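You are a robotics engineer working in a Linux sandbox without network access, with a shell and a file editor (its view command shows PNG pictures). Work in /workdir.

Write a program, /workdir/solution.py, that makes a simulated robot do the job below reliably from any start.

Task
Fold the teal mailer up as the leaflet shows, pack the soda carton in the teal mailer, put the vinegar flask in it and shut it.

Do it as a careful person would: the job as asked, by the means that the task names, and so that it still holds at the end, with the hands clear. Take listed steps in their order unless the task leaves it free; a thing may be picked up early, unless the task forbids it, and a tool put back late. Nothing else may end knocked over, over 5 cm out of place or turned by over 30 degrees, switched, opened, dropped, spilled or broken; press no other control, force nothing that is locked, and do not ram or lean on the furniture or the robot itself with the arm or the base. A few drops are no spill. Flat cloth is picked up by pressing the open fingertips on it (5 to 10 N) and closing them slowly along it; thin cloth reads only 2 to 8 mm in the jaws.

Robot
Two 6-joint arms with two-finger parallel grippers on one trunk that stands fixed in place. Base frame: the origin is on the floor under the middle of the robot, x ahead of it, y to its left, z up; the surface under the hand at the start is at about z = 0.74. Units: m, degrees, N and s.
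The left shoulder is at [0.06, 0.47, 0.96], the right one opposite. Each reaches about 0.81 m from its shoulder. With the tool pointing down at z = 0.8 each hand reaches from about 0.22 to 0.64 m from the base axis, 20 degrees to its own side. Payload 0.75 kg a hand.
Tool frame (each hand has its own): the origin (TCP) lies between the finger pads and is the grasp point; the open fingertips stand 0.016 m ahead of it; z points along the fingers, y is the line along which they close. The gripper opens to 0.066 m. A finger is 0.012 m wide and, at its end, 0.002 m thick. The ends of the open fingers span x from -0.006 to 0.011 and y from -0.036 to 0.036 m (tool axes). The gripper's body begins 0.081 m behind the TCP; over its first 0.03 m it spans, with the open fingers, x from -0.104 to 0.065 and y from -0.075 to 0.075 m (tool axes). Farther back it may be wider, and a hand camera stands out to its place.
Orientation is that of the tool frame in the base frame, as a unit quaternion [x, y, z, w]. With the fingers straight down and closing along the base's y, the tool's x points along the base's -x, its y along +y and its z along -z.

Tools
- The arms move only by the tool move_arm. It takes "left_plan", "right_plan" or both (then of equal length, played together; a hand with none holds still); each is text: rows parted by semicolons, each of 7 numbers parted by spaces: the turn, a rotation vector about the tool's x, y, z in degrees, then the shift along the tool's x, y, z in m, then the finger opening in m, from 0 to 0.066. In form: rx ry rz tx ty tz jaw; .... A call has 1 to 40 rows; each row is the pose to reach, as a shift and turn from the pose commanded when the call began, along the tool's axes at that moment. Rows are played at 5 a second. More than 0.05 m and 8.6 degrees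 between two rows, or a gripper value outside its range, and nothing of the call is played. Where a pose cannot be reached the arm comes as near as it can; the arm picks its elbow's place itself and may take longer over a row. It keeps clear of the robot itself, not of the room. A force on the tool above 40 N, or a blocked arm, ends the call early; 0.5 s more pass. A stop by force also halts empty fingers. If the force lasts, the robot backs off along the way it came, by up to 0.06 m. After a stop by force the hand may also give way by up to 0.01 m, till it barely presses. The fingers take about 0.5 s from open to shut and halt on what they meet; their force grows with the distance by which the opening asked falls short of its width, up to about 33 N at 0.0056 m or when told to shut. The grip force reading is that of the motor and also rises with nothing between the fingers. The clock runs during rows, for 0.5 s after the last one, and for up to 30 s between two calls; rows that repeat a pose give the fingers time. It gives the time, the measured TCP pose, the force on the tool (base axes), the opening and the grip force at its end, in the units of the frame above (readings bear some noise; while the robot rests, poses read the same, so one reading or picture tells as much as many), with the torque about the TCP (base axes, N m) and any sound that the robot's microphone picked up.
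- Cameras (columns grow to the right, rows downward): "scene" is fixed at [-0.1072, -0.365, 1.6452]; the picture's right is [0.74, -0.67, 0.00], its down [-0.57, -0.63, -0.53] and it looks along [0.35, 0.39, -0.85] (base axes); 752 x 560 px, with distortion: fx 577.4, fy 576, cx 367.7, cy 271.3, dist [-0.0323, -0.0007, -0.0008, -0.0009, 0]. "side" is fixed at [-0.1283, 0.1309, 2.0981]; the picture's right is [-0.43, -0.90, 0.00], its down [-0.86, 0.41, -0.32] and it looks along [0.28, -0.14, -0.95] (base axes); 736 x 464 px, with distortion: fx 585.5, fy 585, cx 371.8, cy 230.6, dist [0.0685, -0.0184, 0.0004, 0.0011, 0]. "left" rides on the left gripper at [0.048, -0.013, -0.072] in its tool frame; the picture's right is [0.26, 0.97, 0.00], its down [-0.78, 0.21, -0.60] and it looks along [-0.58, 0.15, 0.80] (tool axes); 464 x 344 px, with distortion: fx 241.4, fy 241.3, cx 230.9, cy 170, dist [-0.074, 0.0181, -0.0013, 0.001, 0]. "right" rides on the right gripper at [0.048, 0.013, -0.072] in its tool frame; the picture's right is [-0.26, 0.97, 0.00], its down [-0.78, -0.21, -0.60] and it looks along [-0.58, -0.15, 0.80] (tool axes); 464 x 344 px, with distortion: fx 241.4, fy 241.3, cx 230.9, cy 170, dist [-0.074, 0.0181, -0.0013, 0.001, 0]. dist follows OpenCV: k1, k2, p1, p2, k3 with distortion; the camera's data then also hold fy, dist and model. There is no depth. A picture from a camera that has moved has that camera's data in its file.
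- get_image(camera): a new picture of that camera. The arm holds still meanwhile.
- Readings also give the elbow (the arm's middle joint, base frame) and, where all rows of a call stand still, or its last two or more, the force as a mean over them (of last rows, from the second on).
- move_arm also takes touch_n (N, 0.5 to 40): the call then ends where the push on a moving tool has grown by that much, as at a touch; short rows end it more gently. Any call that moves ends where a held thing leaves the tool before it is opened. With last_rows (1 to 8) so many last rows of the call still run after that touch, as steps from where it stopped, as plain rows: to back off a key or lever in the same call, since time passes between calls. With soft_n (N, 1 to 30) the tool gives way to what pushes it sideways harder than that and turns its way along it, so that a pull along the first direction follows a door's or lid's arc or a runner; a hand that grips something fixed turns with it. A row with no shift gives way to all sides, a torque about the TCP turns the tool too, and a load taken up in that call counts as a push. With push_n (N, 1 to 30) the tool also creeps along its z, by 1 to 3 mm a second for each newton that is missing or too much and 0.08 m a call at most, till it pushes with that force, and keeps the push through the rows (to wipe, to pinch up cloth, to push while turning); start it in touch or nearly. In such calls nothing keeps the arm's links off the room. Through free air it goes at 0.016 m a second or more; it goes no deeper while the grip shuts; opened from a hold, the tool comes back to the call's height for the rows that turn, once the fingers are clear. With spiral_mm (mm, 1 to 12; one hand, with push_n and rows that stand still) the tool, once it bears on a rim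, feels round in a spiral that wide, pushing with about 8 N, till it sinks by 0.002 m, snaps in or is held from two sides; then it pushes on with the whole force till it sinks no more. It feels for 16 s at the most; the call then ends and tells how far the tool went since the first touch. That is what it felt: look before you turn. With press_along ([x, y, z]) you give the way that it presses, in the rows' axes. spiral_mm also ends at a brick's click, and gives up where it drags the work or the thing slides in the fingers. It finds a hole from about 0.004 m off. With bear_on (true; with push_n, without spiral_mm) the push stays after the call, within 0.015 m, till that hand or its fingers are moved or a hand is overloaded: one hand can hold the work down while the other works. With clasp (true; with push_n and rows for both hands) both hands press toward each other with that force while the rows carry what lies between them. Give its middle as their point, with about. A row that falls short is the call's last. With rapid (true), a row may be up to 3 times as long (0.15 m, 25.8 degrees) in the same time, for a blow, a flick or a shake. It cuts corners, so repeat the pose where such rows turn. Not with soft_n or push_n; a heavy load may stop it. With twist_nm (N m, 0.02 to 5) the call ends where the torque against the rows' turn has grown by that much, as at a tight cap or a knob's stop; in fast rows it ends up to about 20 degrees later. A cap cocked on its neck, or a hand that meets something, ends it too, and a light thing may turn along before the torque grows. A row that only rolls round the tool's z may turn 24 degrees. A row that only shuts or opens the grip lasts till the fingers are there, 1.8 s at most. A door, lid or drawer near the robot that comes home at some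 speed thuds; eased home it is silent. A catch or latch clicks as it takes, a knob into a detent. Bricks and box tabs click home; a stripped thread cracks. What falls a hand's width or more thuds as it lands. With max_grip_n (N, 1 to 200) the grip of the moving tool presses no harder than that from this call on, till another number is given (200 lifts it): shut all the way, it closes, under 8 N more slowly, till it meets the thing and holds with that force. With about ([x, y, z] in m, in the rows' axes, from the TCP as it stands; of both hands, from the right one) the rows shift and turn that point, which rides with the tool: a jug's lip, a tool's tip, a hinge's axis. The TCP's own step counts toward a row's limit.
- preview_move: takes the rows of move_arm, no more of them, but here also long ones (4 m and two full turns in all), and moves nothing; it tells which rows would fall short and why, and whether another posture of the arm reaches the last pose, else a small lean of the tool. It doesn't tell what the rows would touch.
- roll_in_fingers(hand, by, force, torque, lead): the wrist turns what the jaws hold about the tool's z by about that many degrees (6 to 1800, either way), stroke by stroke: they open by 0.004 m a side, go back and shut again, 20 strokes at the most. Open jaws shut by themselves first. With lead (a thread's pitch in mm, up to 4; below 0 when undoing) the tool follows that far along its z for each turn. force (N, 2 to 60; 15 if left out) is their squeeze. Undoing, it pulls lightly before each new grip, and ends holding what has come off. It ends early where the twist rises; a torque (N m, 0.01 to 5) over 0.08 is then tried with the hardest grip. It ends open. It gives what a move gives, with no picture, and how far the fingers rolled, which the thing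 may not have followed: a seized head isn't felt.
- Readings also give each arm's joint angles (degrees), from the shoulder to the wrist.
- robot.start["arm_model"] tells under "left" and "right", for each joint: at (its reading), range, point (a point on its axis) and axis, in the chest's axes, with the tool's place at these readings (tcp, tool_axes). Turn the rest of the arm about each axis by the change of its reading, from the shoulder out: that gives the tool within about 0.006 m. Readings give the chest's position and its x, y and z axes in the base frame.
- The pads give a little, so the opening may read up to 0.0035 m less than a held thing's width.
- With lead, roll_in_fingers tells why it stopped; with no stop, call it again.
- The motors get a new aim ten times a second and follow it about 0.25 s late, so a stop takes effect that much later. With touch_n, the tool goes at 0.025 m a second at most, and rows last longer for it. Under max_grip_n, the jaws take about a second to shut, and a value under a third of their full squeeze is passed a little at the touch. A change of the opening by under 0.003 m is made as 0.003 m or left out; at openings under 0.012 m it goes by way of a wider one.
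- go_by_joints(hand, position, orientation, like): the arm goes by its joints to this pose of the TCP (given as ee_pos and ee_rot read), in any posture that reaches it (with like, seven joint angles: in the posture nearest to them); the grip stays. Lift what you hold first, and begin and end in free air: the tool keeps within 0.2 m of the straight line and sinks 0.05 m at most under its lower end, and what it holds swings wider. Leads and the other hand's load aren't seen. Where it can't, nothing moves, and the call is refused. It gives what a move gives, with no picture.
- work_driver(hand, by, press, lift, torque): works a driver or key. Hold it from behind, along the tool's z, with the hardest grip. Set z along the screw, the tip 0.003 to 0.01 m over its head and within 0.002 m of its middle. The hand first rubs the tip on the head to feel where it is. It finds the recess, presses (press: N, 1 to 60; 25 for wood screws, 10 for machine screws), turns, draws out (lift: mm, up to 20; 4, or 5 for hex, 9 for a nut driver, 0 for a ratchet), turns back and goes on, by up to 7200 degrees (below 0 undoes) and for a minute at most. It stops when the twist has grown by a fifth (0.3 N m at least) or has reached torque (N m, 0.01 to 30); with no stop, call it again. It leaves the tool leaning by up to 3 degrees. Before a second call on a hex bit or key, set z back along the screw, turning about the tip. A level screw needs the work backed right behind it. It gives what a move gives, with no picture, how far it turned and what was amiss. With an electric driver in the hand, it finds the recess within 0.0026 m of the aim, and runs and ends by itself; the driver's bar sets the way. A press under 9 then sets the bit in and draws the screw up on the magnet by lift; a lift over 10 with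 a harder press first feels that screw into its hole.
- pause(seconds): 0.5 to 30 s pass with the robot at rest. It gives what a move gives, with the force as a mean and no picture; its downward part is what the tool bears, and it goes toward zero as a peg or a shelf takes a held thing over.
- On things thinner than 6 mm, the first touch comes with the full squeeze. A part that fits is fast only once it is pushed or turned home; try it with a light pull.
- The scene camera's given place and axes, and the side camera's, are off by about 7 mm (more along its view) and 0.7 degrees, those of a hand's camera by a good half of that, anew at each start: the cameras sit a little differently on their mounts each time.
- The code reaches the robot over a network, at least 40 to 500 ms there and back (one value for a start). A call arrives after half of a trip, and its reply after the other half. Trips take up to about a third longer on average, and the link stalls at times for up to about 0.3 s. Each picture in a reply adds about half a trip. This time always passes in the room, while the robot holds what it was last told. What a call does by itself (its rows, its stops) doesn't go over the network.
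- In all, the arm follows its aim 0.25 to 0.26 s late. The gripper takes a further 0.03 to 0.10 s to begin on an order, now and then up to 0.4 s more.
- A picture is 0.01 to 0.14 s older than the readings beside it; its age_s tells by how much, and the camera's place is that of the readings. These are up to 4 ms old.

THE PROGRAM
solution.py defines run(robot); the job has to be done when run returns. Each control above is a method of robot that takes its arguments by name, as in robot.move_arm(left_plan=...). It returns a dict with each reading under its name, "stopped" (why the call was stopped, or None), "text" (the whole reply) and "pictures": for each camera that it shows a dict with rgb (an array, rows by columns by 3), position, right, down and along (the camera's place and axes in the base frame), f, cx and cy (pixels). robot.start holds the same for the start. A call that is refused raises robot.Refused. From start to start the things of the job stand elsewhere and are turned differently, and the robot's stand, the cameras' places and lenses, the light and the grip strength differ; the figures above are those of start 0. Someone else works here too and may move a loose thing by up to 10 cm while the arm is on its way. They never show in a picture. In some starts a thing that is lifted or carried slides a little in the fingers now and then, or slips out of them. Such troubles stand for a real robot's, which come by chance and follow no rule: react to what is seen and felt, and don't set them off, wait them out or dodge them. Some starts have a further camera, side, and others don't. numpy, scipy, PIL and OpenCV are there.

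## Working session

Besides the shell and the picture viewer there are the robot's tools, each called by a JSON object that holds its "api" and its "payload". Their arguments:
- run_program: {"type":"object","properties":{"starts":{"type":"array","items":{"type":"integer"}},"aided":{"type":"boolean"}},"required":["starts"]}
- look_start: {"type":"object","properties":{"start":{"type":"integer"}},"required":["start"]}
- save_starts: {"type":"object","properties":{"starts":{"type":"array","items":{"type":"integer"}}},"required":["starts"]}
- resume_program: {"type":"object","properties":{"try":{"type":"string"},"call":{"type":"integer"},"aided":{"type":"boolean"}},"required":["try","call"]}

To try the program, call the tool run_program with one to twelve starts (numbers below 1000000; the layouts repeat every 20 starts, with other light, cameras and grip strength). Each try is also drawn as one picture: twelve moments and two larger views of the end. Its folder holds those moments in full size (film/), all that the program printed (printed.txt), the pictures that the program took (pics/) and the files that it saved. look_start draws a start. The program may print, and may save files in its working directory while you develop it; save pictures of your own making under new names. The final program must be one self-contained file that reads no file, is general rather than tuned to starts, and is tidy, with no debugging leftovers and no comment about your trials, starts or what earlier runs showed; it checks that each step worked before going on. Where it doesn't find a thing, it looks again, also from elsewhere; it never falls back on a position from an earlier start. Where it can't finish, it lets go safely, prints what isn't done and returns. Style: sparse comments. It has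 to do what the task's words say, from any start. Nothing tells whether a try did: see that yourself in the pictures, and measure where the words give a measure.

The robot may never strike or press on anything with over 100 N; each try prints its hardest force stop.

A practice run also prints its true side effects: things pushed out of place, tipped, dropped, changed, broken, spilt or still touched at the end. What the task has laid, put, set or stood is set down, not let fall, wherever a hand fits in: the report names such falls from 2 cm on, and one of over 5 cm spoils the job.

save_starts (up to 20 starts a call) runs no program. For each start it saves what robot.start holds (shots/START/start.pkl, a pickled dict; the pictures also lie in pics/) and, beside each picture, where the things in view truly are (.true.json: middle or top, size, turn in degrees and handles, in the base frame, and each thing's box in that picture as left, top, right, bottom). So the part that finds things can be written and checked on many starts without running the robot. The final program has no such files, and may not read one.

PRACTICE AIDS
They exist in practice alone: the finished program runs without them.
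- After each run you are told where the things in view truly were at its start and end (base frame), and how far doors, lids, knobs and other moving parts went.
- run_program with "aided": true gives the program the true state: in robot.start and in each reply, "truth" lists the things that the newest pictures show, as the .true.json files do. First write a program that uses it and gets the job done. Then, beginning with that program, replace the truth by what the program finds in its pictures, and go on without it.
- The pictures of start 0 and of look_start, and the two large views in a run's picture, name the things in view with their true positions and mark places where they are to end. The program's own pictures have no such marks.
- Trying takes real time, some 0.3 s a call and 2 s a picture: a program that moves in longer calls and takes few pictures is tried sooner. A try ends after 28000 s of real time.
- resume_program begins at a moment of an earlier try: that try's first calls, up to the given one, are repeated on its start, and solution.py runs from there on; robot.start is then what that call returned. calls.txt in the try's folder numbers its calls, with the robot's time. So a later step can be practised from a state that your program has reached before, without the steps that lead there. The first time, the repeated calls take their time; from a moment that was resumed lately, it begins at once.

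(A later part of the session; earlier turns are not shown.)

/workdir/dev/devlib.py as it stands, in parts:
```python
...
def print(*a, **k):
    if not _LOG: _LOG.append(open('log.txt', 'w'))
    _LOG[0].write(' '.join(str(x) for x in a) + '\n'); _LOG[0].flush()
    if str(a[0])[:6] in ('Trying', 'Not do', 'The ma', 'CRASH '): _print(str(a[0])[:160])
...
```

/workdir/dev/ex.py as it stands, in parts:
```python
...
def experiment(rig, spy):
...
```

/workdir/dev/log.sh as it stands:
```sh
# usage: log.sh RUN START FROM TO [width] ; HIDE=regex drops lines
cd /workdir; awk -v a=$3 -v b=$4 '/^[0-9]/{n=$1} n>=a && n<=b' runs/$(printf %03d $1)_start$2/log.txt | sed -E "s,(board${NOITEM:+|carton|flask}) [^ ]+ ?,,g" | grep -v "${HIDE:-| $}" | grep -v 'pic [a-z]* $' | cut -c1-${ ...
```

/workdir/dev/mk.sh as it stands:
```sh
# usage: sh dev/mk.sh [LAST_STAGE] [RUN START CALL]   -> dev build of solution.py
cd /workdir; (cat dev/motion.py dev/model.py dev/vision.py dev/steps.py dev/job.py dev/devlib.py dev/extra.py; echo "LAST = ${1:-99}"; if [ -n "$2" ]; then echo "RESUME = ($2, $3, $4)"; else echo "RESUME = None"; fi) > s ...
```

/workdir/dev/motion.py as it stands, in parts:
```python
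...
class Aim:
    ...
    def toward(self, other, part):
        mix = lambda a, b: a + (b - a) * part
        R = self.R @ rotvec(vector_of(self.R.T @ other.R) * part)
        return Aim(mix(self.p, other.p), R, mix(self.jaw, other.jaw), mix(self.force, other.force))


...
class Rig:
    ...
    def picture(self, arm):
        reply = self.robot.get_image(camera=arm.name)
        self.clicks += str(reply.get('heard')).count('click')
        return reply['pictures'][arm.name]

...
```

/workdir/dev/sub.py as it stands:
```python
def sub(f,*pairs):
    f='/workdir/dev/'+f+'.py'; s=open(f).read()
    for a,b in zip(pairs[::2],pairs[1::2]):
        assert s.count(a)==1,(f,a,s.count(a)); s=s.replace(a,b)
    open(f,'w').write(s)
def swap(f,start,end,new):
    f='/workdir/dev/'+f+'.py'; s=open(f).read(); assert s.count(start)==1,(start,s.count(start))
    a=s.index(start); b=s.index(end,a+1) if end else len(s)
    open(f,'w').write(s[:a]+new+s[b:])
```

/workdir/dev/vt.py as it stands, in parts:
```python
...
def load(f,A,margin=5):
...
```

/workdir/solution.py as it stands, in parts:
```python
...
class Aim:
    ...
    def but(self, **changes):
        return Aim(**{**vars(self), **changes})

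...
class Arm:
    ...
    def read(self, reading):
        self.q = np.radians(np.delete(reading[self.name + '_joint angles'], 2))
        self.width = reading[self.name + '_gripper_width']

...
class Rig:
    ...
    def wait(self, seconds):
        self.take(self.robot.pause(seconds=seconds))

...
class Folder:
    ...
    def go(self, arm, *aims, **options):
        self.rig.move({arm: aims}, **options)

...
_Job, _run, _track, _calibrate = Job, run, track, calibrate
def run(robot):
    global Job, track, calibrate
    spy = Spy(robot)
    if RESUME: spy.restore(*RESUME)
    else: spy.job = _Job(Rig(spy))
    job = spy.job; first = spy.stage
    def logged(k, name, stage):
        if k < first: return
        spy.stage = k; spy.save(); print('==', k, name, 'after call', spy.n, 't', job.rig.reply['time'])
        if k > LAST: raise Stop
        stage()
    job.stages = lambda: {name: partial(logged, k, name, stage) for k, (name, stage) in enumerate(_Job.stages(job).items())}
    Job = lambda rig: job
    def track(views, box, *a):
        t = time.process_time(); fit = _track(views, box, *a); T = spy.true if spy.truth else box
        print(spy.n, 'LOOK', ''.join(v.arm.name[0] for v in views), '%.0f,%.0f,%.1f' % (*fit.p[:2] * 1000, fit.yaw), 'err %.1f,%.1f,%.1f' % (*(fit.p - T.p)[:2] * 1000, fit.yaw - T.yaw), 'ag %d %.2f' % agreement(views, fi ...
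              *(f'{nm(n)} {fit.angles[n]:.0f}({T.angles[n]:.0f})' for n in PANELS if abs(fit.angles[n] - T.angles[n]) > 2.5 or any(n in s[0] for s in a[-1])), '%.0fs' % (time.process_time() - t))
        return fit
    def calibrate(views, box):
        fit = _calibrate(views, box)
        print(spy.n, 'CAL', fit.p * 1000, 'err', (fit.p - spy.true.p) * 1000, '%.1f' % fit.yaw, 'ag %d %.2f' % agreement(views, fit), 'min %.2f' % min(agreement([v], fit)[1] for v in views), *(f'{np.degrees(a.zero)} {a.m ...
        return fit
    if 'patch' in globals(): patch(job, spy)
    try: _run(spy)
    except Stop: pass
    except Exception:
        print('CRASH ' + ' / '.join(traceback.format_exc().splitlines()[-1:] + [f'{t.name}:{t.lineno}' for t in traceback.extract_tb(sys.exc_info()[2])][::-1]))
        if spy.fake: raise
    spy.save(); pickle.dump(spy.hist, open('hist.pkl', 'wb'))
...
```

```bash
cd /workdir; cat > dev/tab.py <<'E'
import pickle,glob,sys,math,re
import numpy as np
for f in sorted(sum([glob.glob('/workdir/runs/%s*/hist.pkl'%a) for a in sys.argv[1:]],[])):
    try: H=pickle.load(open(f,'rb'))
    except Exception as e: print(f,e); continue
    for side in ('left','right'):
        A={}; out=[]; last=None; done=0
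        for h in H:
            r=h[2]; new=False
            for t in r.get('truth') or []:
                for k in ('outer wall','wall top','inner wall'):
                    if t['name']==f'teal mailer {side} {k}': A[k]=t['now']; new=True
            if len(A)<3: continue
            o,t,i=A['outer wall'],A['wall top'],A['inner wall']
            if o+t+i<240 or done: continue
            P=np.array([93,1.5])+sum(L*np.array([math.cos(math.radians(a)),math.sin(math.radians(a))]) for L,a in ((59,o),(7,o+t),(60,o+t+i)))
            s='%.1f,%.1f'%tuple(P)
            if s!=last or r.get('heard'): out.append('%d:%s(o%.1f w%.1f/%.0f)%s'%(h[0],s,o,r.get(side+'_gripper_width',0)*1000,r.get(side+'_gripper_force',0),'CLICK' if r.get('heard') else ''))
            last=s; done=r.get('heard')
        if out and len(out)<25: print(f[14:-9],side[0],' '.join(out))
E
python3 dev/tab.py 03[0-7] 048 049 050
```

```text
030_start9 l 94:62.9,4.3(o89.6 w29.6/0) 95:65.7,3.5(o89.1 w27.0/2) 96:70.4,3.4(o88.9 w22.3/20) 97:86.5,2.9(o90.0 w8.7/26)
031_start9 l 98:86.5,2.9(o90.0 w8.6/25) 102:85.0,3.0(o89.8 w13.3/0) 103:84.9,3.0(o89.8 w18.3/0) 106:84.8,3.0(o89.8 w30.3/0) 107:84.7,3.0(o89.8 w30.3/0) 108:84.8,3.0(o89.8 w64.3/0)
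032_start9 l 98:86.5,2.9(o90.0 w8.6/26) 99:84.9,3.0(o89.8 w29.6/0) 103:84.6,3.0(o89.8 w49.8/0) 105:84.5,3.0(o90.5 w50.1/1) 106:84.3,2.9(o90.5 w50.0/1) 108:84.2,2.9(o90.5 w49.6/0) 111:84.1,3.0(o90.1 w49.8/0)
034_start9 l 98:86.5,2.9(o90.0 w8.6/26) 99:86.5,2.8(o90.0 w8.6/26) 101:86.6,2.4(o89.8 w8.9/14) 102:86.4,1.6(o89.7 w9.6/7)CLICK
035_start9 l 105:86.5,1.6(o89.9 w8.3/34) 110:86.6,1.6(o89.9 w8.2/33) 111:86.5,1.6(o90.0 w8.2/33) 117:85.2,1.7(o89.6 w30.2/0) 134:86.4,1.6(o89.7 w8.4/33) 139:86.5,1.6(o89.7 w8.4/33) 160:85.2,1.6(o89.6 w30.4/0)
035_start9 r 150:56.8,7.5(o89.5 w30.6/0) 151:65.4,3.5(o89.4 w25.6/2) 152:68.7,3.4(o89.0 w22.0/24) 153:77.1,3.3(o89.2 w15.7/12) 154:86.4,2.9(o90.0 w8.3/24) 156:86.5,2.9(o90.0 w8.3/24) 158:86.4,2.9(o90.0 w8.3/25) 159:86.5,2.9(o90.0 w8.3/24) 160:86.5,2.8(o90.0 w8.3/25) 161:86.6,2.8(o90.0 w8.3/25) 162:86.5,2.8(o90.0 w8.3/25)
036_start9 l 157:86.5,1.6(o89.7 w8.4/32) 161:85.2,1.6(o89.6 w30.4/0)
036_start9 r 157:86.4,1.9(o89.7 w9.0/5) 158:86.4,1.8(o89.7 w9.0/5) 160:86.5,1.8(o89.7 w8.2/33)
037_start9 l 160:86.5,1.6(o89.7 w8.4/32) 161:86.5,1.6(o89.7 w8.4/33)CLICK
037_start9 r 160:85.6,1.8(o89.6 w16.2/0) 161:85.3,1.7(o89.6 w16.0/0)CLICK
048_start2 l 154:66.0,3.5(o89.0 w27.4/1) 155:86.5,2.8(o90.0 w8.6/19) 156:86.4,2.6(o89.9 w9.2/3) 157:85.3,2.1(o89.6 w24.4/0) 158:85.2,2.0(o89.6 w24.4/0) 159:85.3,1.8(o89.6 w57.1/0) 161:85.2,1.2(o90.5 w60.1/0)CLICK
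048_start2 r 215:66.0,3.5(o89.0 w25.7/2) 216:79.2,3.2(o89.8 w13.9/18) 217:85.1,3.0(o89.9 w14.9/1) 218:85.0,3.0(o89.9 w23.4/0) 219:84.9,3.0(o89.9 w23.4/0) 220:84.5,3.0(o89.8 w56.4/0) 222:84.4,3.0(o90.4 w60.1/1) 223:84.3,3.0(o90.5 w60.1/1) 224:84.2,3.0(o89.8 w59.4/0) 227:84.3,3.0(o89.8 w65.3/0) 228:83.7,3.0(o89.8 w65.3/0) 241:83.3,3.1(o89.7 w0.0/17) 242:83.1,3.1(o89.7 w0.0/18) 243:83.0,3.1(o89.7 w35.0/0) 244:82.7,3.1(o89.7 w35.0/0) 245:82.6,3.1(o89.7 w25.7/0) 246:86.5,2.9(o90.0 w8.6/15) 247:86.5,2.4(o89.8 w9.2/3) 248:85.2,2.4(o89.7 w24.1/0) 249:85.3,2.3(o89.7 w24.1/0) 252:85.4,1.5(o90.5 w60.1/0)CLICK
049_start0 l 173:66.0,3.5(o89.0 w26.1/3) 175:86.6,2.7(o89.9 w8.7/33) 176:86.5,2.7(o89.9 w9.6/4) 177:85.2,2.1(o89.7 w23.7/0) 178:85.3,2.0(o89.6 w23.7/0) 179:85.3,1.9(o89.6 w50.7/0) 181:86.4,0.1(o89.6 w60.0/1)CLICK
049_start0 r 241:63.9,3.5(o90.3 w26.4/3) 243:73.4,3.3(o89.0 w18.0/24) 244:86.4,2.7(o90.0 w8.1/33) 245:86.5,1.5(o89.7 w8.4/19)CLICK
049_start18 l 181:66.0,3.5(o89.0 w27.5/1) 183:86.5,2.9(o90.0 w8.5/33) 184:86.4,2.3(o89.8 w10.2/2) 185:85.3,2.1(o89.6 w24.0/0) 186:85.3,2.0(o89.6 w24.0/0) 187:85.3,1.8(o89.6 w52.0/0) 189:85.6,0.1(o89.5 w61.3/1)CLICK
049_start18 r 249:66.0,3.5(o89.0 w25.9/4) 251:86.5,2.8(o90.0 w8.2/32) 252:86.5,1.9(o89.7 w8.5/19) 253:85.3,1.7(o89.6 w24.3/0)CLICK
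050_start1 l 201:66.2,3.5(o89.0 w27.4/1) 203:86.5,2.9(o90.0 w8.5/33) 205:85.0,3.0(o89.9 w24.2/0) 207:84.7,3.0(o89.8 w63.8/0) 208:84.2,3.0(o89.8 w60.8/0) 209:84.0,3.0(o89.9 w60.1/0) 210:68.0,6.0(o89.9 w60.2/0)
050_start10 l 232:86.3,4.0(o90.4 w8.5/30) 233:84.1,4.2(o90.3 w9.2/10) 234:58.1,11.3(o90.2 w24.4/1)
050_start18 l 213:65.0,3.5(o89.7 w27.4/2) 214:65.0,3.6(o89.5 w27.2/1) 215:86.5,2.9(o90.0 w8.5/25) 216:86.5,2.5(o89.9 w10.1/2) 217:85.2,2.4(o89.8 w24.0/0) 218:85.3,2.4(o89.7 w24.0/0) 219:84.0,2.4(o89.7 w65.9/0) 220:85.2,2.1(o89.7 w60.0/0) 221:85.3,1.6(o90.4 w59.5/0)CLICK
050_start18 r 292:66.1,3.5(o89.0 w25.4/3) 294:86.5,2.9(o90.0 w8.3/22) 295:86.4,1.7(o89.7 w9.6/1)CLICK
050_start4 l 200:69.7,5.1(o88.7 w27.6/1) 201:69.9,5.1(o88.7 w27.6/0) 202:86.6,3.0(o90.0 w8.4/22) 203:86.5,3.0(o90.0 w9.6/4) 204:79.2,3.7(o89.5 w24.8/0)
```

```bash
cd /workdir; python3 - <<'E'
exec(open('dev/sub.py').read())
sub('devlib',"    try: _run(spy)\n","    try: experiment(job, spy) if 'experiment' in globals() else _run(spy)\n")
E
cat > dev/x.sh <<'E'
# usage: sh dev/x.sh RUN START CALL <body   (body of experiment(self, spy); L, R = arms)
cd /workdir; sh dev/mk.sh 99 $1 $2 $3
(echo "def experiment(self, spy):"; echo "    L, R, rig, box = self.rig.left, self.rig.right, self.rig, self.box"; sed 's/^/    /') >> solution.py; python3 -m py_compile solution.py
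E
sh dev/x.sh 50 4 202 <<'E'
aim = partial(self.at_wall, L)
for f in (15, 22, 28):
    self.go(L, aim(89.5, 12).but(force=-f * Z), yielding=True); rig.wait(1.5)
self.go(L, aim(89.5, 12), yielding=True)
for lean in (-5, -10, -15, 0):
    self.go(L, aim(89.5, 12, lean).but(force=-8 * Z), yielding=True); rig.wait(1.5)
E
```

```text
(no output)
```

{"api": "resume_program", "payload": {"try": "050_start4", "call": 202, "aided": true}}

```text
start 4: the program ran to its end; ended at 537 s after 15 calls; force stops 0; side effects: ck box right back ear is still touched; ck box left side is still touched; ck box left inner is still touched; picture: runs/051_start4/film.png
truly, at the start (base frame, m): teal mailer middle [0.342, 0.03, 0.75], turned -90.0 degrees; soda carton middle [0.285, 0.327, 0.764], turned -69.0 degrees; teal mailer inside top [0.346, 0.03, 0.752], turned -90.0 degrees; vinegar flask middle [0.438, -0.312, 0.761], turned 46.0 degrees; teal mailer right outer wall middle [0.342, -0.093, 0.75], turned to 0.0 degrees (shut 90.0, open 0.0); teal mailer right wall top middle [0.342, -0.126, 0.75], turned to -0.0 degrees (shut 90.0, open 0.0); teal mailer left outer wall middle [0.342, 0.153, 0.75], turned to 0.0 degrees (shut 90.0, open 0.0); teal mailer left wall top middle [0.342, 0.186, 0.75], turned to -0.0 degrees (shut 90.0, open 0.0); teal mailer left front ear middle [0.257, 0.145, 0.75], turned to -0.0 degrees (shut 90.0, open 0.0); teal mailer right inner wall middle [0.342, -0.158, 0.75], turned to -0.0 degrees (shut 90.0, open 0.0); teal mailer right front ear middle [0.257, -0.085, 0.75], turned to -0.0 degrees (shut 90.0, open 0.0); teal mailer left inner wall middle [0.342, 0.218, 0.75], turned to -0.0 degrees (shut 90.0, open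 0.0); teal mailer right back ear middle [0.427, -0.085, 0.75], turned to 0.0 degrees (shut 90.0, open 0.0); teal mailer left back ear middle [0.427, 0.145, 0.75], turned to 0.0 degrees (shut 90.0, open 0.0); teal mailer front wall middle [0.256, 0.03, 0.75], turned to 0.0 degrees (shut 90.0, open 0.0); teal mailer back wall middle [0.428, 0.03, 0.75], turned to -0.0 degrees (shut 90.0, open 0.0)
truly, at the end (base frame, m): teal mailer middle [0.354, 0.0, 0.75], turned -89.0 degrees; soda carton middle [0.285, 0.327, 0.764], turned -69.0 degrees; teal mailer inside top [0.358, 0.0, 0.752], turned -89.0 degrees; vinegar flask middle [0.439, -0.312, 0.761], turned 46.0 degrees; teal mailer left outer wall middle [0.352, 0.093, 0.78], turned to 89.9 degrees (shut 90.0, open 0.0); teal mailer left inner wall middle [0.352, 0.087, 0.783], turned to 108.0 degrees (shut 90.0, open 0.0); teal mailer right back ear middle [0.386, -0.089, 0.778], turned to 90.4 degrees (shut 90.0, open 0.0); teal mailer left front ear middle [0.318, 0.089, 0.781], turned to 89.5 degrees (shut 90.0, open 0.0); teal mailer left wall top middle [0.352, 0.09, 0.811], turned to 72.2 degrees (shut 90.0, open 0.0); teal mailer left back ear middle [0.383, 0.09, 0.778], turned to 89.5 degrees (shut 90.0, open 0.0); teal mailer right outer wall middle [0.355, -0.123, 0.751], turned to 0.6 degrees (shut 90.0, open 0.0); teal mailer right wall top middle [0.356, -0.156, 0.751], turned to -0.0 degrees (shut 90.0, open 0.0); teal mailer right front ear middle [0.293, -0.116, 0.778], turned to -9.0 degrees (shut 90.0, open 0.0); cleaning kit board middle [0.42, 0.03, 0.744], turned -90.0 degrees; teal mailer right lid wing middle [0.41, -0.103, 0.865], turned to 0.0 degrees (shut 90.0, open 0.0); teal mailer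 back wall middle [0.409, 0.001, 0.78], turned to 91.3 degrees (shut 90.0, open 0.0)
truly, parts that move: teal mailer right outer wall turns from 90 (shut) to 0 (open) degrees: 0 at the start, 0 to 1.7 on the way, 0.6 at the end; teal mailer right wall top turns from 90 (shut) to 0 (open) degrees: -0 at the start, -0 to -0 on the way, -0 at the end; teal mailer left outer wall turns from 90 (shut) to 0 (open) degrees: 0 at the start, -1.8 to 90.5 on the way, 89.9 at the end; teal mailer left wall top turns from 90 (shut) to 0 (open) degrees: -0 at the start, -0.2 to 76.3 on the way, 72.2 at the end; teal mailer left front ear turns from 90 (shut) to 0 (open) degrees: -0 at the start, -22.1 to 171.1 on the way, 89.5 at the end; teal mailer right inner wall turns from 90 (shut) to 0 (open) degrees: -0 at the start, -0 to -0 on the way, -0 at the end; teal mailer right front ear turns from 90 (shut) to 0 (open) degrees: -0 at the start, -22.1 to 0.3 on the way, -9 at the end; teal mailer left inner wall turns from 90 (shut) to 0 (open) degrees: -0 at the start, -0 to 111 on the way, 108 at the end
```

```bash
cd /workdir; export NOITEM=1; HIDE=xx sh dev/log.sh 51 4 0 999 170; python3 dev/tab.py 051
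```

```text
203 experiment l -12,89,12 e 1,-3,1 F 2,-6,12 w 8.4/22 | Lo 90 Li 111 Rbe 91 Lfe 90 Lt 69 Lbe 90 Rfe -9 BACK 92 box 353,-1,1.5
205 experiment l -12,89,12 e 1,-2,1 F 4,-6,18 w 8.4/22 | 
207 experiment l -12,89,12 e 1,-2,1 F 5,-8,23 w 8.8/22 | 
209 experiment l -12,89,12 e 1,-3,0 F 8,-9,-4 w 8.8/22 | Li 110 Lt 70 BACK 91 box 352,-0,1.5
210 experiment l -12,89,12 e 1,-2,1 F -3,4,9 w 8.8/23 | Lt 71 Ro 1
212 experiment l -12,89,12 e 1,-1,0 F -4,8,10 w 10.4/28 | Li 109
214 experiment l -12,89,12 e 3,1,1 F -5,11,11 w 15.2/33 | Li 107 Lt 73 tilt 1 box 354,-0,1.0
216 experiment l -12,89,12 e 3,-2,-2 F 8,-12,0 w 8.4/30 | Li 108 Rbe 90 Lt 72 tilt 0
051_start4 l 203:86.5,3.0(o90.0 w8.4/22) 205:86.6,3.0(o90.0 w8.4/22) 207:86.4,3.0(o90.0 w8.8/22) 208:86.5,2.9(o90.0 w8.8/22) 210:86.5,2.8(o90.0 w8.8/23) 212:86.5,2.7(o90.5 w10.4/28) 213:86.4,2.6(o90.4 w10.8/29) 214:86.5,2.5(o90.5 w15.2/33) 215:86.5,2.4(o90.5 w15.2/33) 216:86.5,2.6(o89.9 w8.4/30) 217:86.5,2.7(o89.9 w8.4/30)
```

```bash
cd /workdir; sh dev/x.sh 50 4 198 <<'E'
aim = partial(self.at_wall, L)
for a in (aim(74, 90, 26, 50, 4), aim(62, 79, 22, 56), aim(58, 64, 15, 54), aim(61, 48, 12, 43), aim(64, 35, 8, 35)):
    s = L.aim
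    for part in (0.5, 1):
        self.go(L, s.toward(a, part), speed=0.04, yielding=True)
    rig.picture(L); rig.picture(R)
E
```

```text
(no output)
```

{"api": "resume_program", "payload": {"try": "050_start4", "call": 198, "aided": true}}

```text
start 4: the program ran to its end; ended at 511 s after 20 calls; force stops 0; side effects: ck box left dust is still touched; ck box right back ear is still touched; ck box left inner is still touched; picture: runs/052_start4/film.png
truly, at the start (base frame, m): teal mailer middle [0.342, 0.03, 0.75], turned -90.0 degrees; soda carton middle [0.285, 0.327, 0.764], turned -69.0 degrees; teal mailer inside top [0.346, 0.03, 0.752], turned -90.0 degrees; vinegar flask middle [0.438, -0.312, 0.761], turned 46.0 degrees; teal mailer right outer wall middle [0.342, -0.093, 0.75], turned to 0.0 degrees (shut 90.0, open 0.0); teal mailer right wall top middle [0.342, -0.126, 0.75], turned to -0.0 degrees (shut 90.0, open 0.0); teal mailer left outer wall middle [0.342, 0.153, 0.75], turned to 0.0 degrees (shut 90.0, open 0.0); teal mailer left wall top middle [0.342, 0.186, 0.75], turned to -0.0 degrees (shut 90.0, open 0.0); teal mailer left front ear middle [0.257, 0.145, 0.75], turned to -0.0 degrees (shut 90.0, open 0.0); teal mailer right inner wall middle [0.342, -0.158, 0.75], turned to -0.0 degrees (shut 90.0, open 0.0); teal mailer right front ear middle [0.257, -0.085, 0.75], turned to -0.0 degrees (shut 90.0, open 0.0); teal mailer left inner wall middle [0.342, 0.218, 0.75], turned to -0.0 degrees (shut 90.0, open 0.0); teal mailer right back ear middle [0.427, -0.085, 0.75], turned to 0.0 degrees (shut 90.0, open 0.0); teal mailer left back ear middle [0.427, 0.145, 0.75], turned to 0.0 degrees (shut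 90.0, open 0.0); teal mailer front wall middle [0.256, 0.03, 0.75], turned to 0.0 degrees (shut 90.0, open 0.0); teal mailer back wall middle [0.428, 0.03, 0.75], turned to -0.0 degrees (shut 90.0, open 0.0)
truly, at the end (base frame, m): teal mailer middle [0.352, -0.001, 0.75], turned -88.0 degrees; soda carton middle [0.285, 0.327, 0.764], turned -69.0 degrees; teal mailer inside top [0.356, -0.001, 0.752], turned -88.0 degrees; vinegar flask middle [0.439, -0.312, 0.761], turned 46.0 degrees; teal mailer left wall top middle [0.349, 0.091, 0.809], turned to 97.3 degrees (shut 90.0, open 0.0); teal mailer right back ear middle [0.386, -0.089, 0.778], turned to 91.3 degrees (shut 90.0, open 0.0); teal mailer left inner wall middle [0.35, 0.067, 0.788], turned to 39.2 degrees (shut 90.0, open 0.0); teal mailer left outer wall middle [0.349, 0.093, 0.78], turned to 88.4 degrees (shut 90.0, open 0.0); teal mailer left front ear middle [0.316, 0.088, 0.78], turned to 89.6 degrees (shut 90.0, open 0.0); teal mailer left back ear middle [0.38, 0.09, 0.778], turned to 89.4 degrees (shut 90.0, open 0.0); teal mailer right outer wall middle [0.356, -0.124, 0.751], turned to 0.7 degrees (shut 90.0, open 0.0); teal mailer right wall top middle [0.357, -0.157, 0.751], turned to -0.0 degrees (shut 90.0, open 0.0); teal mailer right front ear middle [0.293, -0.117, 0.778], turned to -9.1 degrees (shut 90.0, open 0.0); teal mailer left lid wing middle [0.405, 0.105, 0.865], turned to -1.5 degrees (shut 90.0, open 0.0); teal mailer back wall middle [0.408, 0.001, 0.78], turned to 91.3 degrees (shut 90.0, open 0.0); teal mailer right lid wing middle [0.411, -0.103, 0.865], turned to 0.0 degrees (shut 90.0, open 0.0)
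truly, parts that move: teal mailer right outer wall turns from 90 (shut) to 0 (open) degrees: 0 at the start, 0 to 1.7 on the way, 0.7 at the end; teal mailer right wall top turns from 90 (shut) to 0 (open) degrees: -0 at the start, -0 to -0 on the way, -0 at the end; teal mailer left outer wall turns from 90 (shut) to 0 (open) degrees: 0 at the start, -1.8 to 90.4 on the way, 88.4 at the end; teal mailer left wall top turns from 90 (shut) to 0 (open) degrees: -0 at the start, -0.2 to 97.3 on the way, 97.3 at the end; teal mailer left front ear turns from 90 (shut) to 0 (open) degrees: -0 at the start, -22.1 to 171.1 on the way, 89.6 at the end; teal mailer right inner wall turns from 90 (shut) to 0 (open) degrees: -0 at the start, -0 to -0 on the way, -0 at the end; teal mailer right front ear turns from 90 (shut) to 0 (open) degrees: -0 at the start, -22.1 to 0.3 on the way, -9.1 at the end; teal mailer left inner wall turns from 90 (shut) to 0 (open) degrees: -0 at the start, -0 to 39.2 on the way, 39.2 at the end
```

```bash
cd /workdir; export NOITEM=1; HIDE=xx sh dev/log.sh 52 4 0 999 170; python3 dev/mont.py 52 4 0.8 'p2*'
```

```text
199 experiment l -12,90,89 e 1,-1,3 F 6,-7,-1 w 24.8/0 | Rbe 91 Li 11 Lt 15 Ro 1 Lw -1 Lo 90 Rfe -9 Lfe 90 Lbe 90 BACK 91 box 353,-1,1.5
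200 experiment l -12,96,79 e 1,-2,4 F 5,-6,-1 w 49.6/0 | Li 14 Lt 21 Lw -2 BACK 92 box 352,-1,2.0
203 experiment l -12,92,74 e 2,-2,3 F -4,6,5 w 52.8/0 | Lt 30 Li 18 Lw -3
204 experiment l -12,88,69 e 3,-1,3 F -4,6,4 w 56.0/0 | Lt 40 Li 19
205 pic Lt 42
207 experiment l -12,86,63 e 3,-2,3 F -4,7,4 w 56.0/1 | Lt 52 Li 21
208 experiment l -12,84,57 e 4,-2,3 F -4,8,3 w 52.8/0 | Lt 67 Li 20 Lo 89 Lfe 89
209 pic Lt 68
211 experiment l -12,83,50 e 4,-1,4 F -2,4,6 w 48.0/0 | Lt 80 Li 22 Lo 88 Lbe 89 Lw -2 BACK 91
212 experiment l -12,82,44 e 4,-1,3 F -4,7,4 w 43.2/1 | Lt 92 Li 26
215 experiment l -12,82,38 e 3,-2,5 F -4,7,6 w 39.2/1 | Lt 96 Li 30
216 experiment l -12,81,33 e 2,-3,4 F -4,6,5 w 35.2/0 | Lt 97 Li 39 Lfe 90
```

View /tmp/a.png

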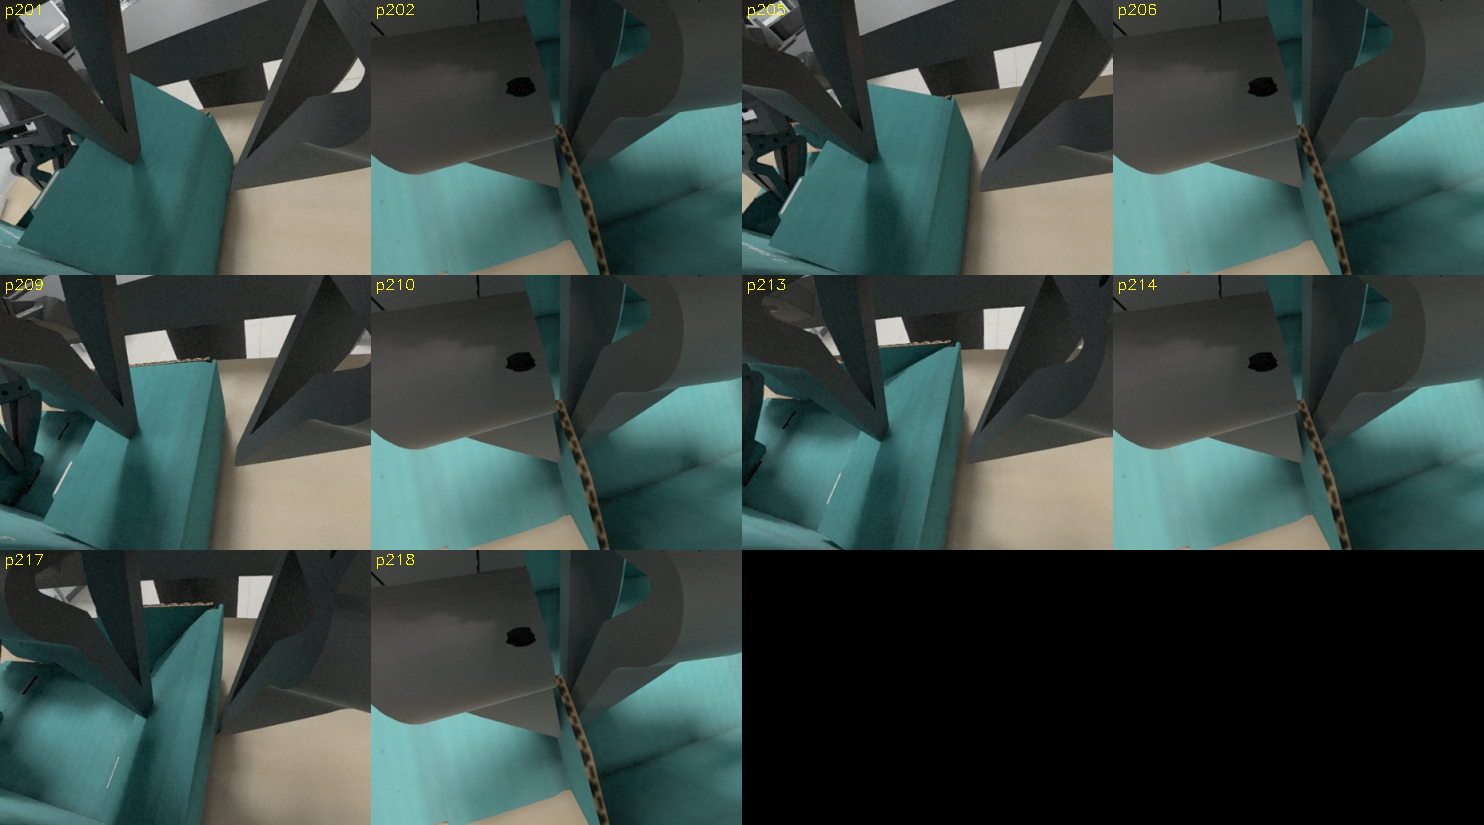

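```bash
cd /workdir; sh dev/x.sh 50 4 202 <<'E'
aim = partial(self.at_wall, L)
for jaw in (8.6, 7.6):
    for z, f in ((20, 8), (38, 8), (28, -10), (18, -12), (9, -14)):
        self.go(L, aim(89.5 - jaw / 2, z, 0, jaw).but(force=f * Z), speed=0.008, yielding=True)
    self.go(L, aim(89.5, 12), aim(89.5, 12), yielding=True)
for y, z, f in ((85, 38, 3), (85, 25, -4), (85, 9, -4)):
    self.go(L, aim(y, z, -3, 20).but(force=(0, 9, f)), speed=0.008, yielding=True)
E
```

```text
(no output)
```

{"api": "resume_program", "payload": {"try": "050_start4", "call": 202, "aided": true}}

```text
start 4: the program ran to its end; ended at 546 s after 15 calls; force stops 0; side effects: ck box is still touched; ck box right back ear is still touched; ck box left inner is still touched; picture: runs/053_start4/film.png
truly, at the start (base frame, m): teal mailer middle [0.342, 0.03, 0.75], turned -90.0 degrees; soda carton middle [0.285, 0.327, 0.764], turned -69.0 degrees; teal mailer inside top [0.346, 0.03, 0.752], turned -90.0 degrees; vinegar flask middle [0.438, -0.312, 0.761], turned 46.0 degrees; teal mailer right outer wall middle [0.342, -0.093, 0.75], turned to 0.0 degrees (shut 90.0, open 0.0); teal mailer right wall top middle [0.342, -0.126, 0.75], turned to -0.0 degrees (shut 90.0, open 0.0); teal mailer left outer wall middle [0.342, 0.153, 0.75], turned to 0.0 degrees (shut 90.0, open 0.0); teal mailer left wall top middle [0.342, 0.186, 0.75], turned to -0.0 degrees (shut 90.0, open 0.0); teal mailer left front ear middle [0.257, 0.145, 0.75], turned to -0.0 degrees (shut 90.0, open 0.0); teal mailer right inner wall middle [0.342, -0.158, 0.75], turned to -0.0 degrees (shut 90.0, open 0.0); teal mailer right front ear middle [0.257, -0.085, 0.75], turned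 to -0.0 degrees (shut 90.0, open 0.0); teal mailer left inner wall middle [0.342, 0.218, 0.75], turned to -0.0 degrees (shut 90.0, open 0.0); teal mailer right back ear middle [0.427, -0.085, 0.75], turned to 0.0 degrees (shut 90.0, open 0.0); teal mailer left back ear middle [0.427, 0.145, 0.75], turned to 0.0 degrees (shut 90.0, open 0.0); teal mailer front wall middle [0.256, 0.03, 0.75], turned to 0.0 degrees (shut 90.0, open 0.0); teal mailer back wall middle [0.428, 0.03, 0.75], turned to -0.0 degrees (shut 90.0, open 0.0)
truly, at the end (base frame, m): teal mailer middle [0.354, 0.013, 0.75], turned -93.0 degrees; soda carton middle [0.285, 0.327, 0.764], turned -69.0 degrees; teal mailer inside top [0.358, 0.013, 0.752], turned -93.0 degrees; vinegar flask middle [0.439, -0.312, 0.761], turned 46.0 degrees; teal mailer left outer wall middle [0.36, 0.106, 0.78], turned to 90.1 degrees (shut 90.0, open 0.0); teal mailer left inner wall middle [0.359, 0.1, 0.783], turned to 112.5 degrees (shut 90.0, open 0.0); teal mailer right back ear middle [0.38, -0.082, 0.778], turned to 83.7 degrees (shut 90.0, open 0.0); teal mailer right outer wall middle [0.347, -0.11, 0.751], turned to 0.9 degrees (shut 90.0, open 0.0); teal mailer left wall top middle [0.36, 0.103, 0.811], turned to 67.4 degrees (shut 90.0, open 0.0); teal mailer right wall top middle [0.345, -0.143, 0.751], turned to 0.3 degrees (shut 90.0, open 0.0); teal mailer right front ear middle [0.285, -0.098, 0.778], turned to -8.5 degrees (shut 90.0, open 0.0); teal mailer right inner wall middle [0.343, -0.175, 0.752], turned to 0.1 degrees (shut 90.0, open 0.0); teal mailer right lid wing middle [0.403, -0.094, 0.865], turned to 0.0 degrees (shut 90.0, open 0.0); teal mailer back wall middle [0.41, 0.009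, 0.78], turned to 91.5 degrees (shut 90.0, open 0.0); teal mailer front wall middle [0.296, 0.016, 0.78], turned to 85.5 degrees (shut 90.0, open 0.0); cleaning kit board middle [0.42, 0.03, 0.744], turned -90.0 degrees
truly, parts that move: teal mailer right outer wall turns from 90 (shut) to 0 (open) degrees: 0 at the start, 0 to 7.9 on the way, 0.9 at the end; teal mailer right wall top turns from 90 (shut) to 0 (open) degrees: -0 at the start, -0 to 0.3 on the way, 0.3 at the end; teal mailer left outer wall turns from 90 (shut) to 0 (open) degrees: 0 at the start, 0 to 90.1 on the way, 90.1 at the end; teal mailer left wall top turns from 90 (shut) to 0 (open) degrees: -0 at the start, -0 to 69.1 on the way, 67.4 at the end; teal mailer left front ear turns from 90 (shut) to 0 (open) degrees: -0 at the start, -0 to -0 on the way, -0 at the end; teal mailer right inner wall turns from 90 (shut) to 0 (open) degrees: -0 at the start, -0 to 0.1 on the way, 0.1 at the end; teal mailer right front ear turns from 90 (shut) to 0 (open) degrees: -0 at the start, -8.5 to -0 on the way, -8.5 at the end; teal mailer left inner wall turns from 90 (shut) to 0 (open) degrees: -0 at the start, -0 to 113.7 on the way, 112.5 at the end
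```

```bash
cd /workdir; export NOITEM=1; HIDE=xx sh dev/log.sh 53 4 0 999 170; python3 dev/tab.py 053
```

```text
203 experiment l -12,89,20 e 5,-2,9 F 4,-6,0 w 9.2/5 | Li 113 Lo 90 Lt 67 Rbe 90 Ro 1 Lw -2 BACK 92 FRONT 85 box 354,-0,0.5
204 experiment l -12,89,38 e 5,-4,6 F 1,-2,-10 w 9.6/7 | Lt 66 Ro 5 tilt 5 box 354,0,0.5
205 experiment l -12,89,28 e 3,-1,-1 F -1,0,9 w 9.6/6 | Lt 67 Ro 1 tilt 0 box 353,1,1.0
206 experiment l -12,89,18 e 1,0,-2 F 2,-3,10 w 9.6/6 | Li 112 Lt 68 box 353,2,1.0
207 experiment l -12,89,9 e 0,-1,-3 F 4,-4,10 w 9.6/6 | 
208 experiment l -12,89,12 e 0,0,-4 F 5,-8,-8 w 8.4/24 | tilt 1
209 experiment l -12,89,20 e 1,0,2 F 1,-2,-11 w 9.6/8 | Li 113 Rbe 89 Ro 6 Lt 67 tilt 5 box 353,2,0.5
210 experiment l -12,89,38 e 2,2,-5 F 8,-11,-18 w 10.4/15 | Rbe 88 Ro 8 Lt 66 FRONT 86 tilt 8 box 354,5,-0.5
211 experiment l -12,89,28 e -1,5,-10 F 4,-4,1 w 9.2/10 | Rbe 87 Ro 4 tilt 4 box 352,6,0.5
212 experiment l -12,89,18 e -2,5,-10 F 2,-3,4 w 8.8/9 | Rbe 88 Ro 1 Lt 67 tilt 1 box 351,6,0.0
213 experiment l -12,89,9 e -1,4,-4 F -4,5,15 w 8.8/9 | Li 112 Lt 68 tilt 0 box 350,7,0.0
214 experiment l -12,89,12 e -2,4,-5 F 0,-2,-7 w 8.0/33 | Li 113 Lt 67 BACK 91 tilt 1 box 351,6,0.0
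215 experiment l -12,95,39 e 5,9,-2 F 2,-6,-8 w 21.6/2 | Li 114 Rbe 84 Lt 66 Ro 4 tilt 4 box 353,10,-3.0
216 experiment l -12,95,26 e 8,11,-3 F 2,-5,5 w 21.2/2 | Rbe 83 Ro 1 BACK 92 tilt 0 box 354,12,-3.5
217 experiment l -12,95,10 e 6,11,-3 F 1,-5,5 w 21.2/2 | Li 113 Rbe 84 Lt 67 box 354,13,-3.5
053_start4 l 203:86.5,3.3(o90.1 w9.2/5) 205:86.5,3.2(o90.1 w9.6/6) 206:86.4,3.1(o90.1 w9.6/6) 207:86.5,3.1(o90.0 w9.6/6) 209:86.5,3.3(o90.1 w9.6/8) 210:85.9,3.3(o90.0 w10.4/15) 211:86.5,3.3(o90.1 w9.2/10) 212:86.4,3.2(o90.1 w8.8/9) 214:86.6,3.2(o90.1 w8.0/33) 215:86.4,3.3(o90.1 w21.6/2) 217:86.5,3.2(o90.1 w21.2/2)
```

```bash
cd /workdir
export NOITEM=1; HIDE=xx sh dev/log.sh 50 3 168 199 150; echo; HIDE=xx sh dev/log.sh 50 7 98 118 150
```

```text
168 locate l -119,329,220 e 0,-1,0 F -1,0,-5 w 64.5/0 | 
168 locate r -109,-331,220 e -1,0,0 F 2,2,-3 w 66.0/0 | 
170 SPOT soda 437,368,64 like 1.25 err -2,0,-0
170 SPOT vine 502,-280,0 like 1.08 err 1,-0,0
== 5 roll in the left wall after call 170 t 428.4
171 reach l 0,300,130 e -2,-2,-3 F -8,3,0 w 64.5/0 | 
172 reach r -61,-66,74 e -2,-2,-2 F -3,-3,4 w 29.8/0 | 
173 take r -59,-38,39 e -3,0,0 F -3,-5,5 w 29.8/0 | 
174 grip r -59,-38,39 e -1,1,0 F -4,-6,3 w 2.2/33 | 
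175 crank r -59,-38,39 e 0,0,0 F 4,8,-4 w 2.2/33 | box 369,-19,0.0
176 look l -20,200,115 e -1,2,-2 F 3,-1,4 w 64.5/0 | box 366,-19,1.0
177 LOOK l 365,-20,0.5 err -1.4,-1.8,-0.3 ag 268 0.98 Rfe 0(-10) Rbe 89(85) 0s
178 reach l -10,180,18 e 3,0,3 F 1,-2,4 w 0.0/26 | 
179 pin l -10,180,3 e 2,1,0 F 2,-1,13 w 0.0/26 | Li 1 Lo -1
180 heel_over r -59,-16,81 e 0,-3,-1 F 2,6,-1 w 2.2/34 | Li 0 FRONT 88 Lo 20 tilt 19 box 366,-13,1.0
181 let_go l -10,180,3 e 2,2,0 F 4,-2,5 w 0.0/26 | Lo 19
182 let_go l -10,213,76 e -1,-1,0 F 6,-6,-4 w 0.0/26 | FRONT 87 box 367,-12,1.0
183 heel_over r -59,-37,39 e 2,0,0 F 1,1,4 w 2.2/33 | FRONT 86 Lo 16 BACK 30 tilt 0 box 367,-17,1.0
184 crank r -59,-37,39 e 0,1,-1 F -4,-6,3 w 2.2/33 | FRONT 87 box 367,-13,-2.0
185 let_go r -59,-37,39 e 0,1,-1 F -3,-4,4 w 30.1/0 | FRONT 86 tilt 10 box 371,5,-1.5
186 let_go r -62,-65,74 e 2,2,-2 F 4,6,-6 w 30.1/0 | FRONT 81 Rbe 84 tilt 30 box 358,-13,-1.5
187 look l -20,170,115 e -1,0,0 F 7,-6,-3 w 66.0/0 | box 353,-13,-1.5
187 look r -20,-170,115 e 2,-2,2 F 7,6,-4 w 64.2/0 | 
189 LOOK lr 341,-13,-0.9 err -11.3,0.8,0.8 ag 622 0.55 FRONT 102(81) BACK 2(30) LID 29(-0) Lfe 94(89) Lo 22(16) Lt 20(-0) Li -15(0) Rfe 0(-10) 2s
Trying to roll in the left wall: the right hand cannot reach [ 0.4 -0.1  0.8].
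190 let_go l 0,183,115 e -1,0,0 F 6,-4,-4 w 66.0/0 | 
191 let_go l -10,201,166 e 2,-1,-1 F -1,0,-6 w 66.0/0 | box 352,-13,-1.5
192 let_go r 8,-159,117 e 0,0,0 F 4,5,-4 w 64.2/0 | 
193 let_go r -2,-178,168 e 1,1,-1 F 1,1,-5 w 64.2/0 | box 353,-13,-1.5
194 look l -20,170,115 e -2,0,-1 F 1,-1,3 w 66.0/0 | 
194 look r -20,-170,115 e 1,-1,0 F 0,2,4 w 64.2/0 | 
196 LOOK lr 341,-14,-0.6 err -11.4,-0.6,1.1 ag 846 0.61 FRONT 102(81) BACK 1(30) LID -1(-0) Lfe 91(89) Lo 21(16) Lt 22(-0) Li -18(0) Rfe 0(-10) 5s
197 locate l -95,343,220 e -1,2,2 F 0,-2,-6 w 66.0/0 | 
197 locate r -88,-317,220 e -2,1,-1 F 0,1,-4 w 64.2/0 | 
199 SPOT soda 437,368,64 like 1.25 err -2,-0,-0
199 SPOT vine 502,-281,360 like 1.08 err 1,-1,0

98 crank l 53,91,35 e 1,-1,2 F 0,0,6 w 1.9/33 | Rbe 84 Lbe 87 BACK 54 box 370,-11,-3.5
98 crank r 53,-92,35 e 2,-1,0 F 1,1,4 w 1.9/33 | 
99 crank l 40,91,31 e 1,-2,3 F 1,0,4 w 1.9/33 | Rbe 85 BACK 77 box 364,-7,-1.5
99 crank r 40,-92,31 e 2,-1,0 F 2,1,3 w 1.9/33 | 
101 crank l 53,91,35 e 2,-1,3 F 0,0,-5 w 1.9/33 | Rbe 84 BACK 54 box 364,-8,-1.0
101 crank r 53,-92,35 e 3,-1,1 F 0,0,-6 w 1.9/32 | 
102 crank l 65,91,35 e 3,1,3 F 0,0,-4 w 1.9/33 | Lbe 86 BACK 35 tilt 1 box 299,-3,-3.0
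102 crank r 65,-92,34 e 3,1,0 F -1,-1,-5 w 1.9/33 | 
103 let_go l 65,91,35 e 2,2,3 F -1,2,-3 w 30.0/0 | box 305,-5,-1.0
104 let_go l 48,94,87 e 2,-2,0 F 5,-9,-4 w 30.0/0 | 
105 look l -20,170,115 e 0,-3,2 F 3,-8,-2 w 63.6/0 | box 307,-4,-1.5
106 LOOK l 309,2,-0.0 err 1.8,6.4,1.4 ag 284 0.87 BACK 33(35) LID 3(0) 1s
107 crank r 78,-94,27 e 1,0,-1 F -10,-9,2 w 1.9/33 | Rbe 85 Ro 1 Lo 1 tilt 32 box 309,-9,-0.5
108 reach l -88,45,114 e -1,2,1 F 1,-2,4 w 63.6/0 | Rbe 84 box 310,-9,-1.0
109 take_front l -63,45,71 e -5,0,11 F -1,0,3 w 63.6/0 | 
109   !! left hand out of reach, approached as far as the arm can : row 4 (row 4: the arm would meet the robot's body; short by 0.004 m and 0.0 degree
Trying to raise the back and front walls: a move ended early: left hand out of reach, approached as far as the arm can.
110 let_go l -68,45,82 e -1,2,-2 F 0,-7,-4 w 63.6/0 | 
111 let_go l -95,45,129 e 2,2,-5 F 0,1,-5 w 63.6/0 | box 311,-9,-1.0
112 let_go r 80,-95,26 e 1,-3,-5 F -10,-7,2 w 21.8/0 | tilt 35 box 312,-9,-1.0
113 let_go r 93,-100,80 e 4,-1,-4 F 0,0,-5 w 21.8/0 | 
114 look l -20,170,115 e 0,4,0 F 4,-8,-2 w 63.6/0 | 
114 look r -20,-170,115 e 2,-2,0 F 6,6,-2 w 65.9/0 | 
116 LOOK lr 304,-3,0.6 err -8.1,6.5,1.4 ag 700 0.91 BASE 35(0) BACK 34(35) 2s
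117 locate l -50,333,220 e 0,5,1 F 1,0,-5 w 63.6/0 | 
117 locate r -57,-327,220 e 1,-4,0 F 0,1,-5 w 65.9/0 | 
```

```bash
cd /workdir; for s in 1 3 4 10 18; do echo -n "$s: "; grep -v LOOK runs/050_start$s/log.txt | awk '{for(i=1;i<=NF;i++) if($i=="BACK") printf "%s:%s=%s ", $1,substr($2,1,5),$(i+1)}' | cut -c1-330; echo; done; grep -h SPOT runs/050_*/log.txt | awk '{print $3,$6}' | sort | uniq -c | awk '{printf "%s %s x%s; ",$2,$3,$1}'; echo; grep -h LOOK runs/050_start18/log.txt | cut -c1-150 | tail -22
```

```text
1: 114:crank=54 115:crank=77 117:crank=55 118:crank=36 119:let_g=35 123:crank=34 126:take_=32 132:crank=33 192:crank=87 194:look=88 196:crank=84 199:crank=90 200:roll_=91 207:reach=92 214:let_g=47 227:crank=86 228:bear=87 231:crank=85 235:let_g=46 247:crank=87 251:crank=84 255:let_g=46 256:let_g=45 

3: 115:crank=54 116:crank=76 118:crank=54 119:crank=36 120:let_g=35 127:take_=27 131:crank=28 134:let_g=29 183:heel_=30 201:reach=31 207:let_g=32 

4: 107:crank=54 108:crank=78 110:crank=55 111:crank=36 112:let_g=35 116:crank=34 119:take_=33 127:let_g=34 173:crank=33 183:let_g=34 191:crank=87 192:bear=88 195:crank=85 198:crank=91 203:seat=92 213:let_g=46 228:crank=86 229:bear=87 230:look=88 232:crank=84 233:reach=83 236:let_g=47 251:crank=86 252:bear=88 255:crank=84 256:reach=

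10: 111:crank=55 112:crank=78 114:crank=55 115:crank=36 141:let_g=35 155:take_=31 161:crank=32 221:crank=86 222:bear=88 225:crank=85 228:crank=91 235:let_g=92 243:let_g=47 256:crank=88 258:look=89 260:crank=86 264:let_g=47 277:crank=87 278:bear=88 281:crank=86 285:let_g=47 298:crank=86 299:bear=88 302:crank=85 306:let_g=47 

18: 120:crank=54 121:crank=77 123:crank=54 124:crank=36 132:take_=32 140:let_g=33 204:crank=87 205:bear=88 206:look=89 208:crank=84 211:crank=90 213:roll_=91 239:grip=90 242:lean_=83 244:look=86 277:crank=87 298:look=89 374:bear=90 413:crank=85 415:crank=89 419:tuck_=91 

soda  x8; soda 1.08 x1; soda 1.14 x2; soda 1.15 x3; soda 1.22 x8; soda 1.23 x3; soda 1.24 x14; soda 1.25 x6; soda 1.45 x2; soda 1.46 x3; soda 1.47 x1; soda 1.48 x2; soda 1.72 x1; soda 1.75 x1; vine  x18; vine 1.06 x5; vine 1.07 x3; vine 1.08 x12; vine 1.09 x3; vine 1.10 x5; vine 1.13 x1; vine 1.18 x1; vine 1.25 x2; vine 1.26 x1; vine 1.27 x2; vine 1.33 x1; vine 1.40 x6; vine 1.41 x2; vine 1.46 x1; vine 1.54 x1; vine 1.64 x1; vine 1.65 x1; vine 1.80 x1; vine 1.89 x1; vine 1.94 x1; 
252 LOOK r 370,4,1.2 err 2.6,-2.0,-0.3 ag 239 0.99 Lt 84(81) Li 96(99) Rfe 88(91) 1s
257 LOOK lr 369,3,1.3 err 1.9,-3.3,-0.2 ag 388 0.99 Lt 84(81) 0s
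270 LOOK r 367,20,-0.3 err 2.5,-2.0,-0.3 ag 252 0.96 Lt 84(81) 0s
282 LOOK lr 363,-1,0.8 err 1.7,-3.1,-0.1 ag 418 0.97 Lt 84(81) Ro 17(16) Rt -3(0) Ri 3(0) 1s
288 LOOK r 364,-0,0.4 err 2.6,-1.9,-0.5 ag 248 0.98 Li 96(99) Ro 16(16) Rt -3(0) Ri 5(0) 1s
299 LOOK r 364,-0,0.4 err 2.5,-2.5,-0.3 ag 159 0.98 LID -1(-4) Li 96(99) Rt 84(80) Ri 96(99) 0s
304 LOOK lr 364,-1,0.6 err 2.0,-3.3,-0.2 ag 320 0.99 Rt 84(80) Ri 96(99) 0s
320 LOOK r 364,-0,0.4 err 2.3,-2.7,-0.4 ag 178 0.99 Rt 84(80) Ri 96(99) 0s
323 LOOK r 364,-0,0.3 err 2.5,-2.7,-0.5 ag 161 0.79 LID -1(-4) Rt 84(80) Ri 96(99) 0s
332 LOOK lr 362,1,-0.8 err 1.7,-3.4,-0.1 ag 325 0.98 Rt 84(80) Ri 96(99) 0s
337 LOOK lr 362,2,-0.7 err 1.8,-3.2,-0.1 ag 318 0.99 Rt 84(80) Ri 96(99) 0s
353 LOOK l 363,0,-0.4 err 2.8,-4.7,0.3 ag 184 0.99 Rt 84(80) Ri 96(99) 0s
356 LOOK l 363,0,-0.3 err 3.0,-4.7,0.3 ag 169 0.83 Rt 84(80) Ri 96(99) 0s
365 LOOK lr 360,-3,-0.0 err 1.9,-3.2,-0.3 ag 322 0.99 Rt 84(80) Ri 96(99) 0s
370 LOOK lr 360,-3,-0.0 err 1.6,-3.1,-0.3 ag 315 0.99 Rt 84(80) Ri 96(99) 0s
376 LOOK l 361,-4,0.2 err 2.8,-4.3,-0.0 ag 200 0.99 Rt 84(80) Ri 96(99) 0s
386 LOOK lr 359,-4,1.0 err 1.8,-3.0,-0.0 ag 357 0.99 Lw 97(95) Rt 84(80) Ri 96(99) 1s
389 LOOK lr 359,-4,1.1 err 1.7,-2.9,0.0 ag 324 1.00 Lw 97(95) Rt 84(80) Ri 96(99) 0s
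395 LOOK r 360,-3,0.7 err 2.5,-2.3,-0.4 ag 191 0.96 Rt 84(80) Ri 96(99) 0s
404 LOOK lr 359,-4,0.8 err 1.7,-3.4,0.1 ag 348 1.00 Lw 98(95) Rw 97(94) Rt 84(80) Ri 96(99) 1s
407 LOOK lr 359,-4,0.8 err 1.8,-3.4,0.1 ag 317 1.00 Lw 98(95) Rw 97(94) Rt 84(80) Ri 96(99) 0s
428 LOOK lr 360,-3,0.0 err 1.5,-3.8,-0.1 ag 292 1.00 LID 93(91) TUCK 88(88) Lw 98(94) Rw 97(94) 3s
```

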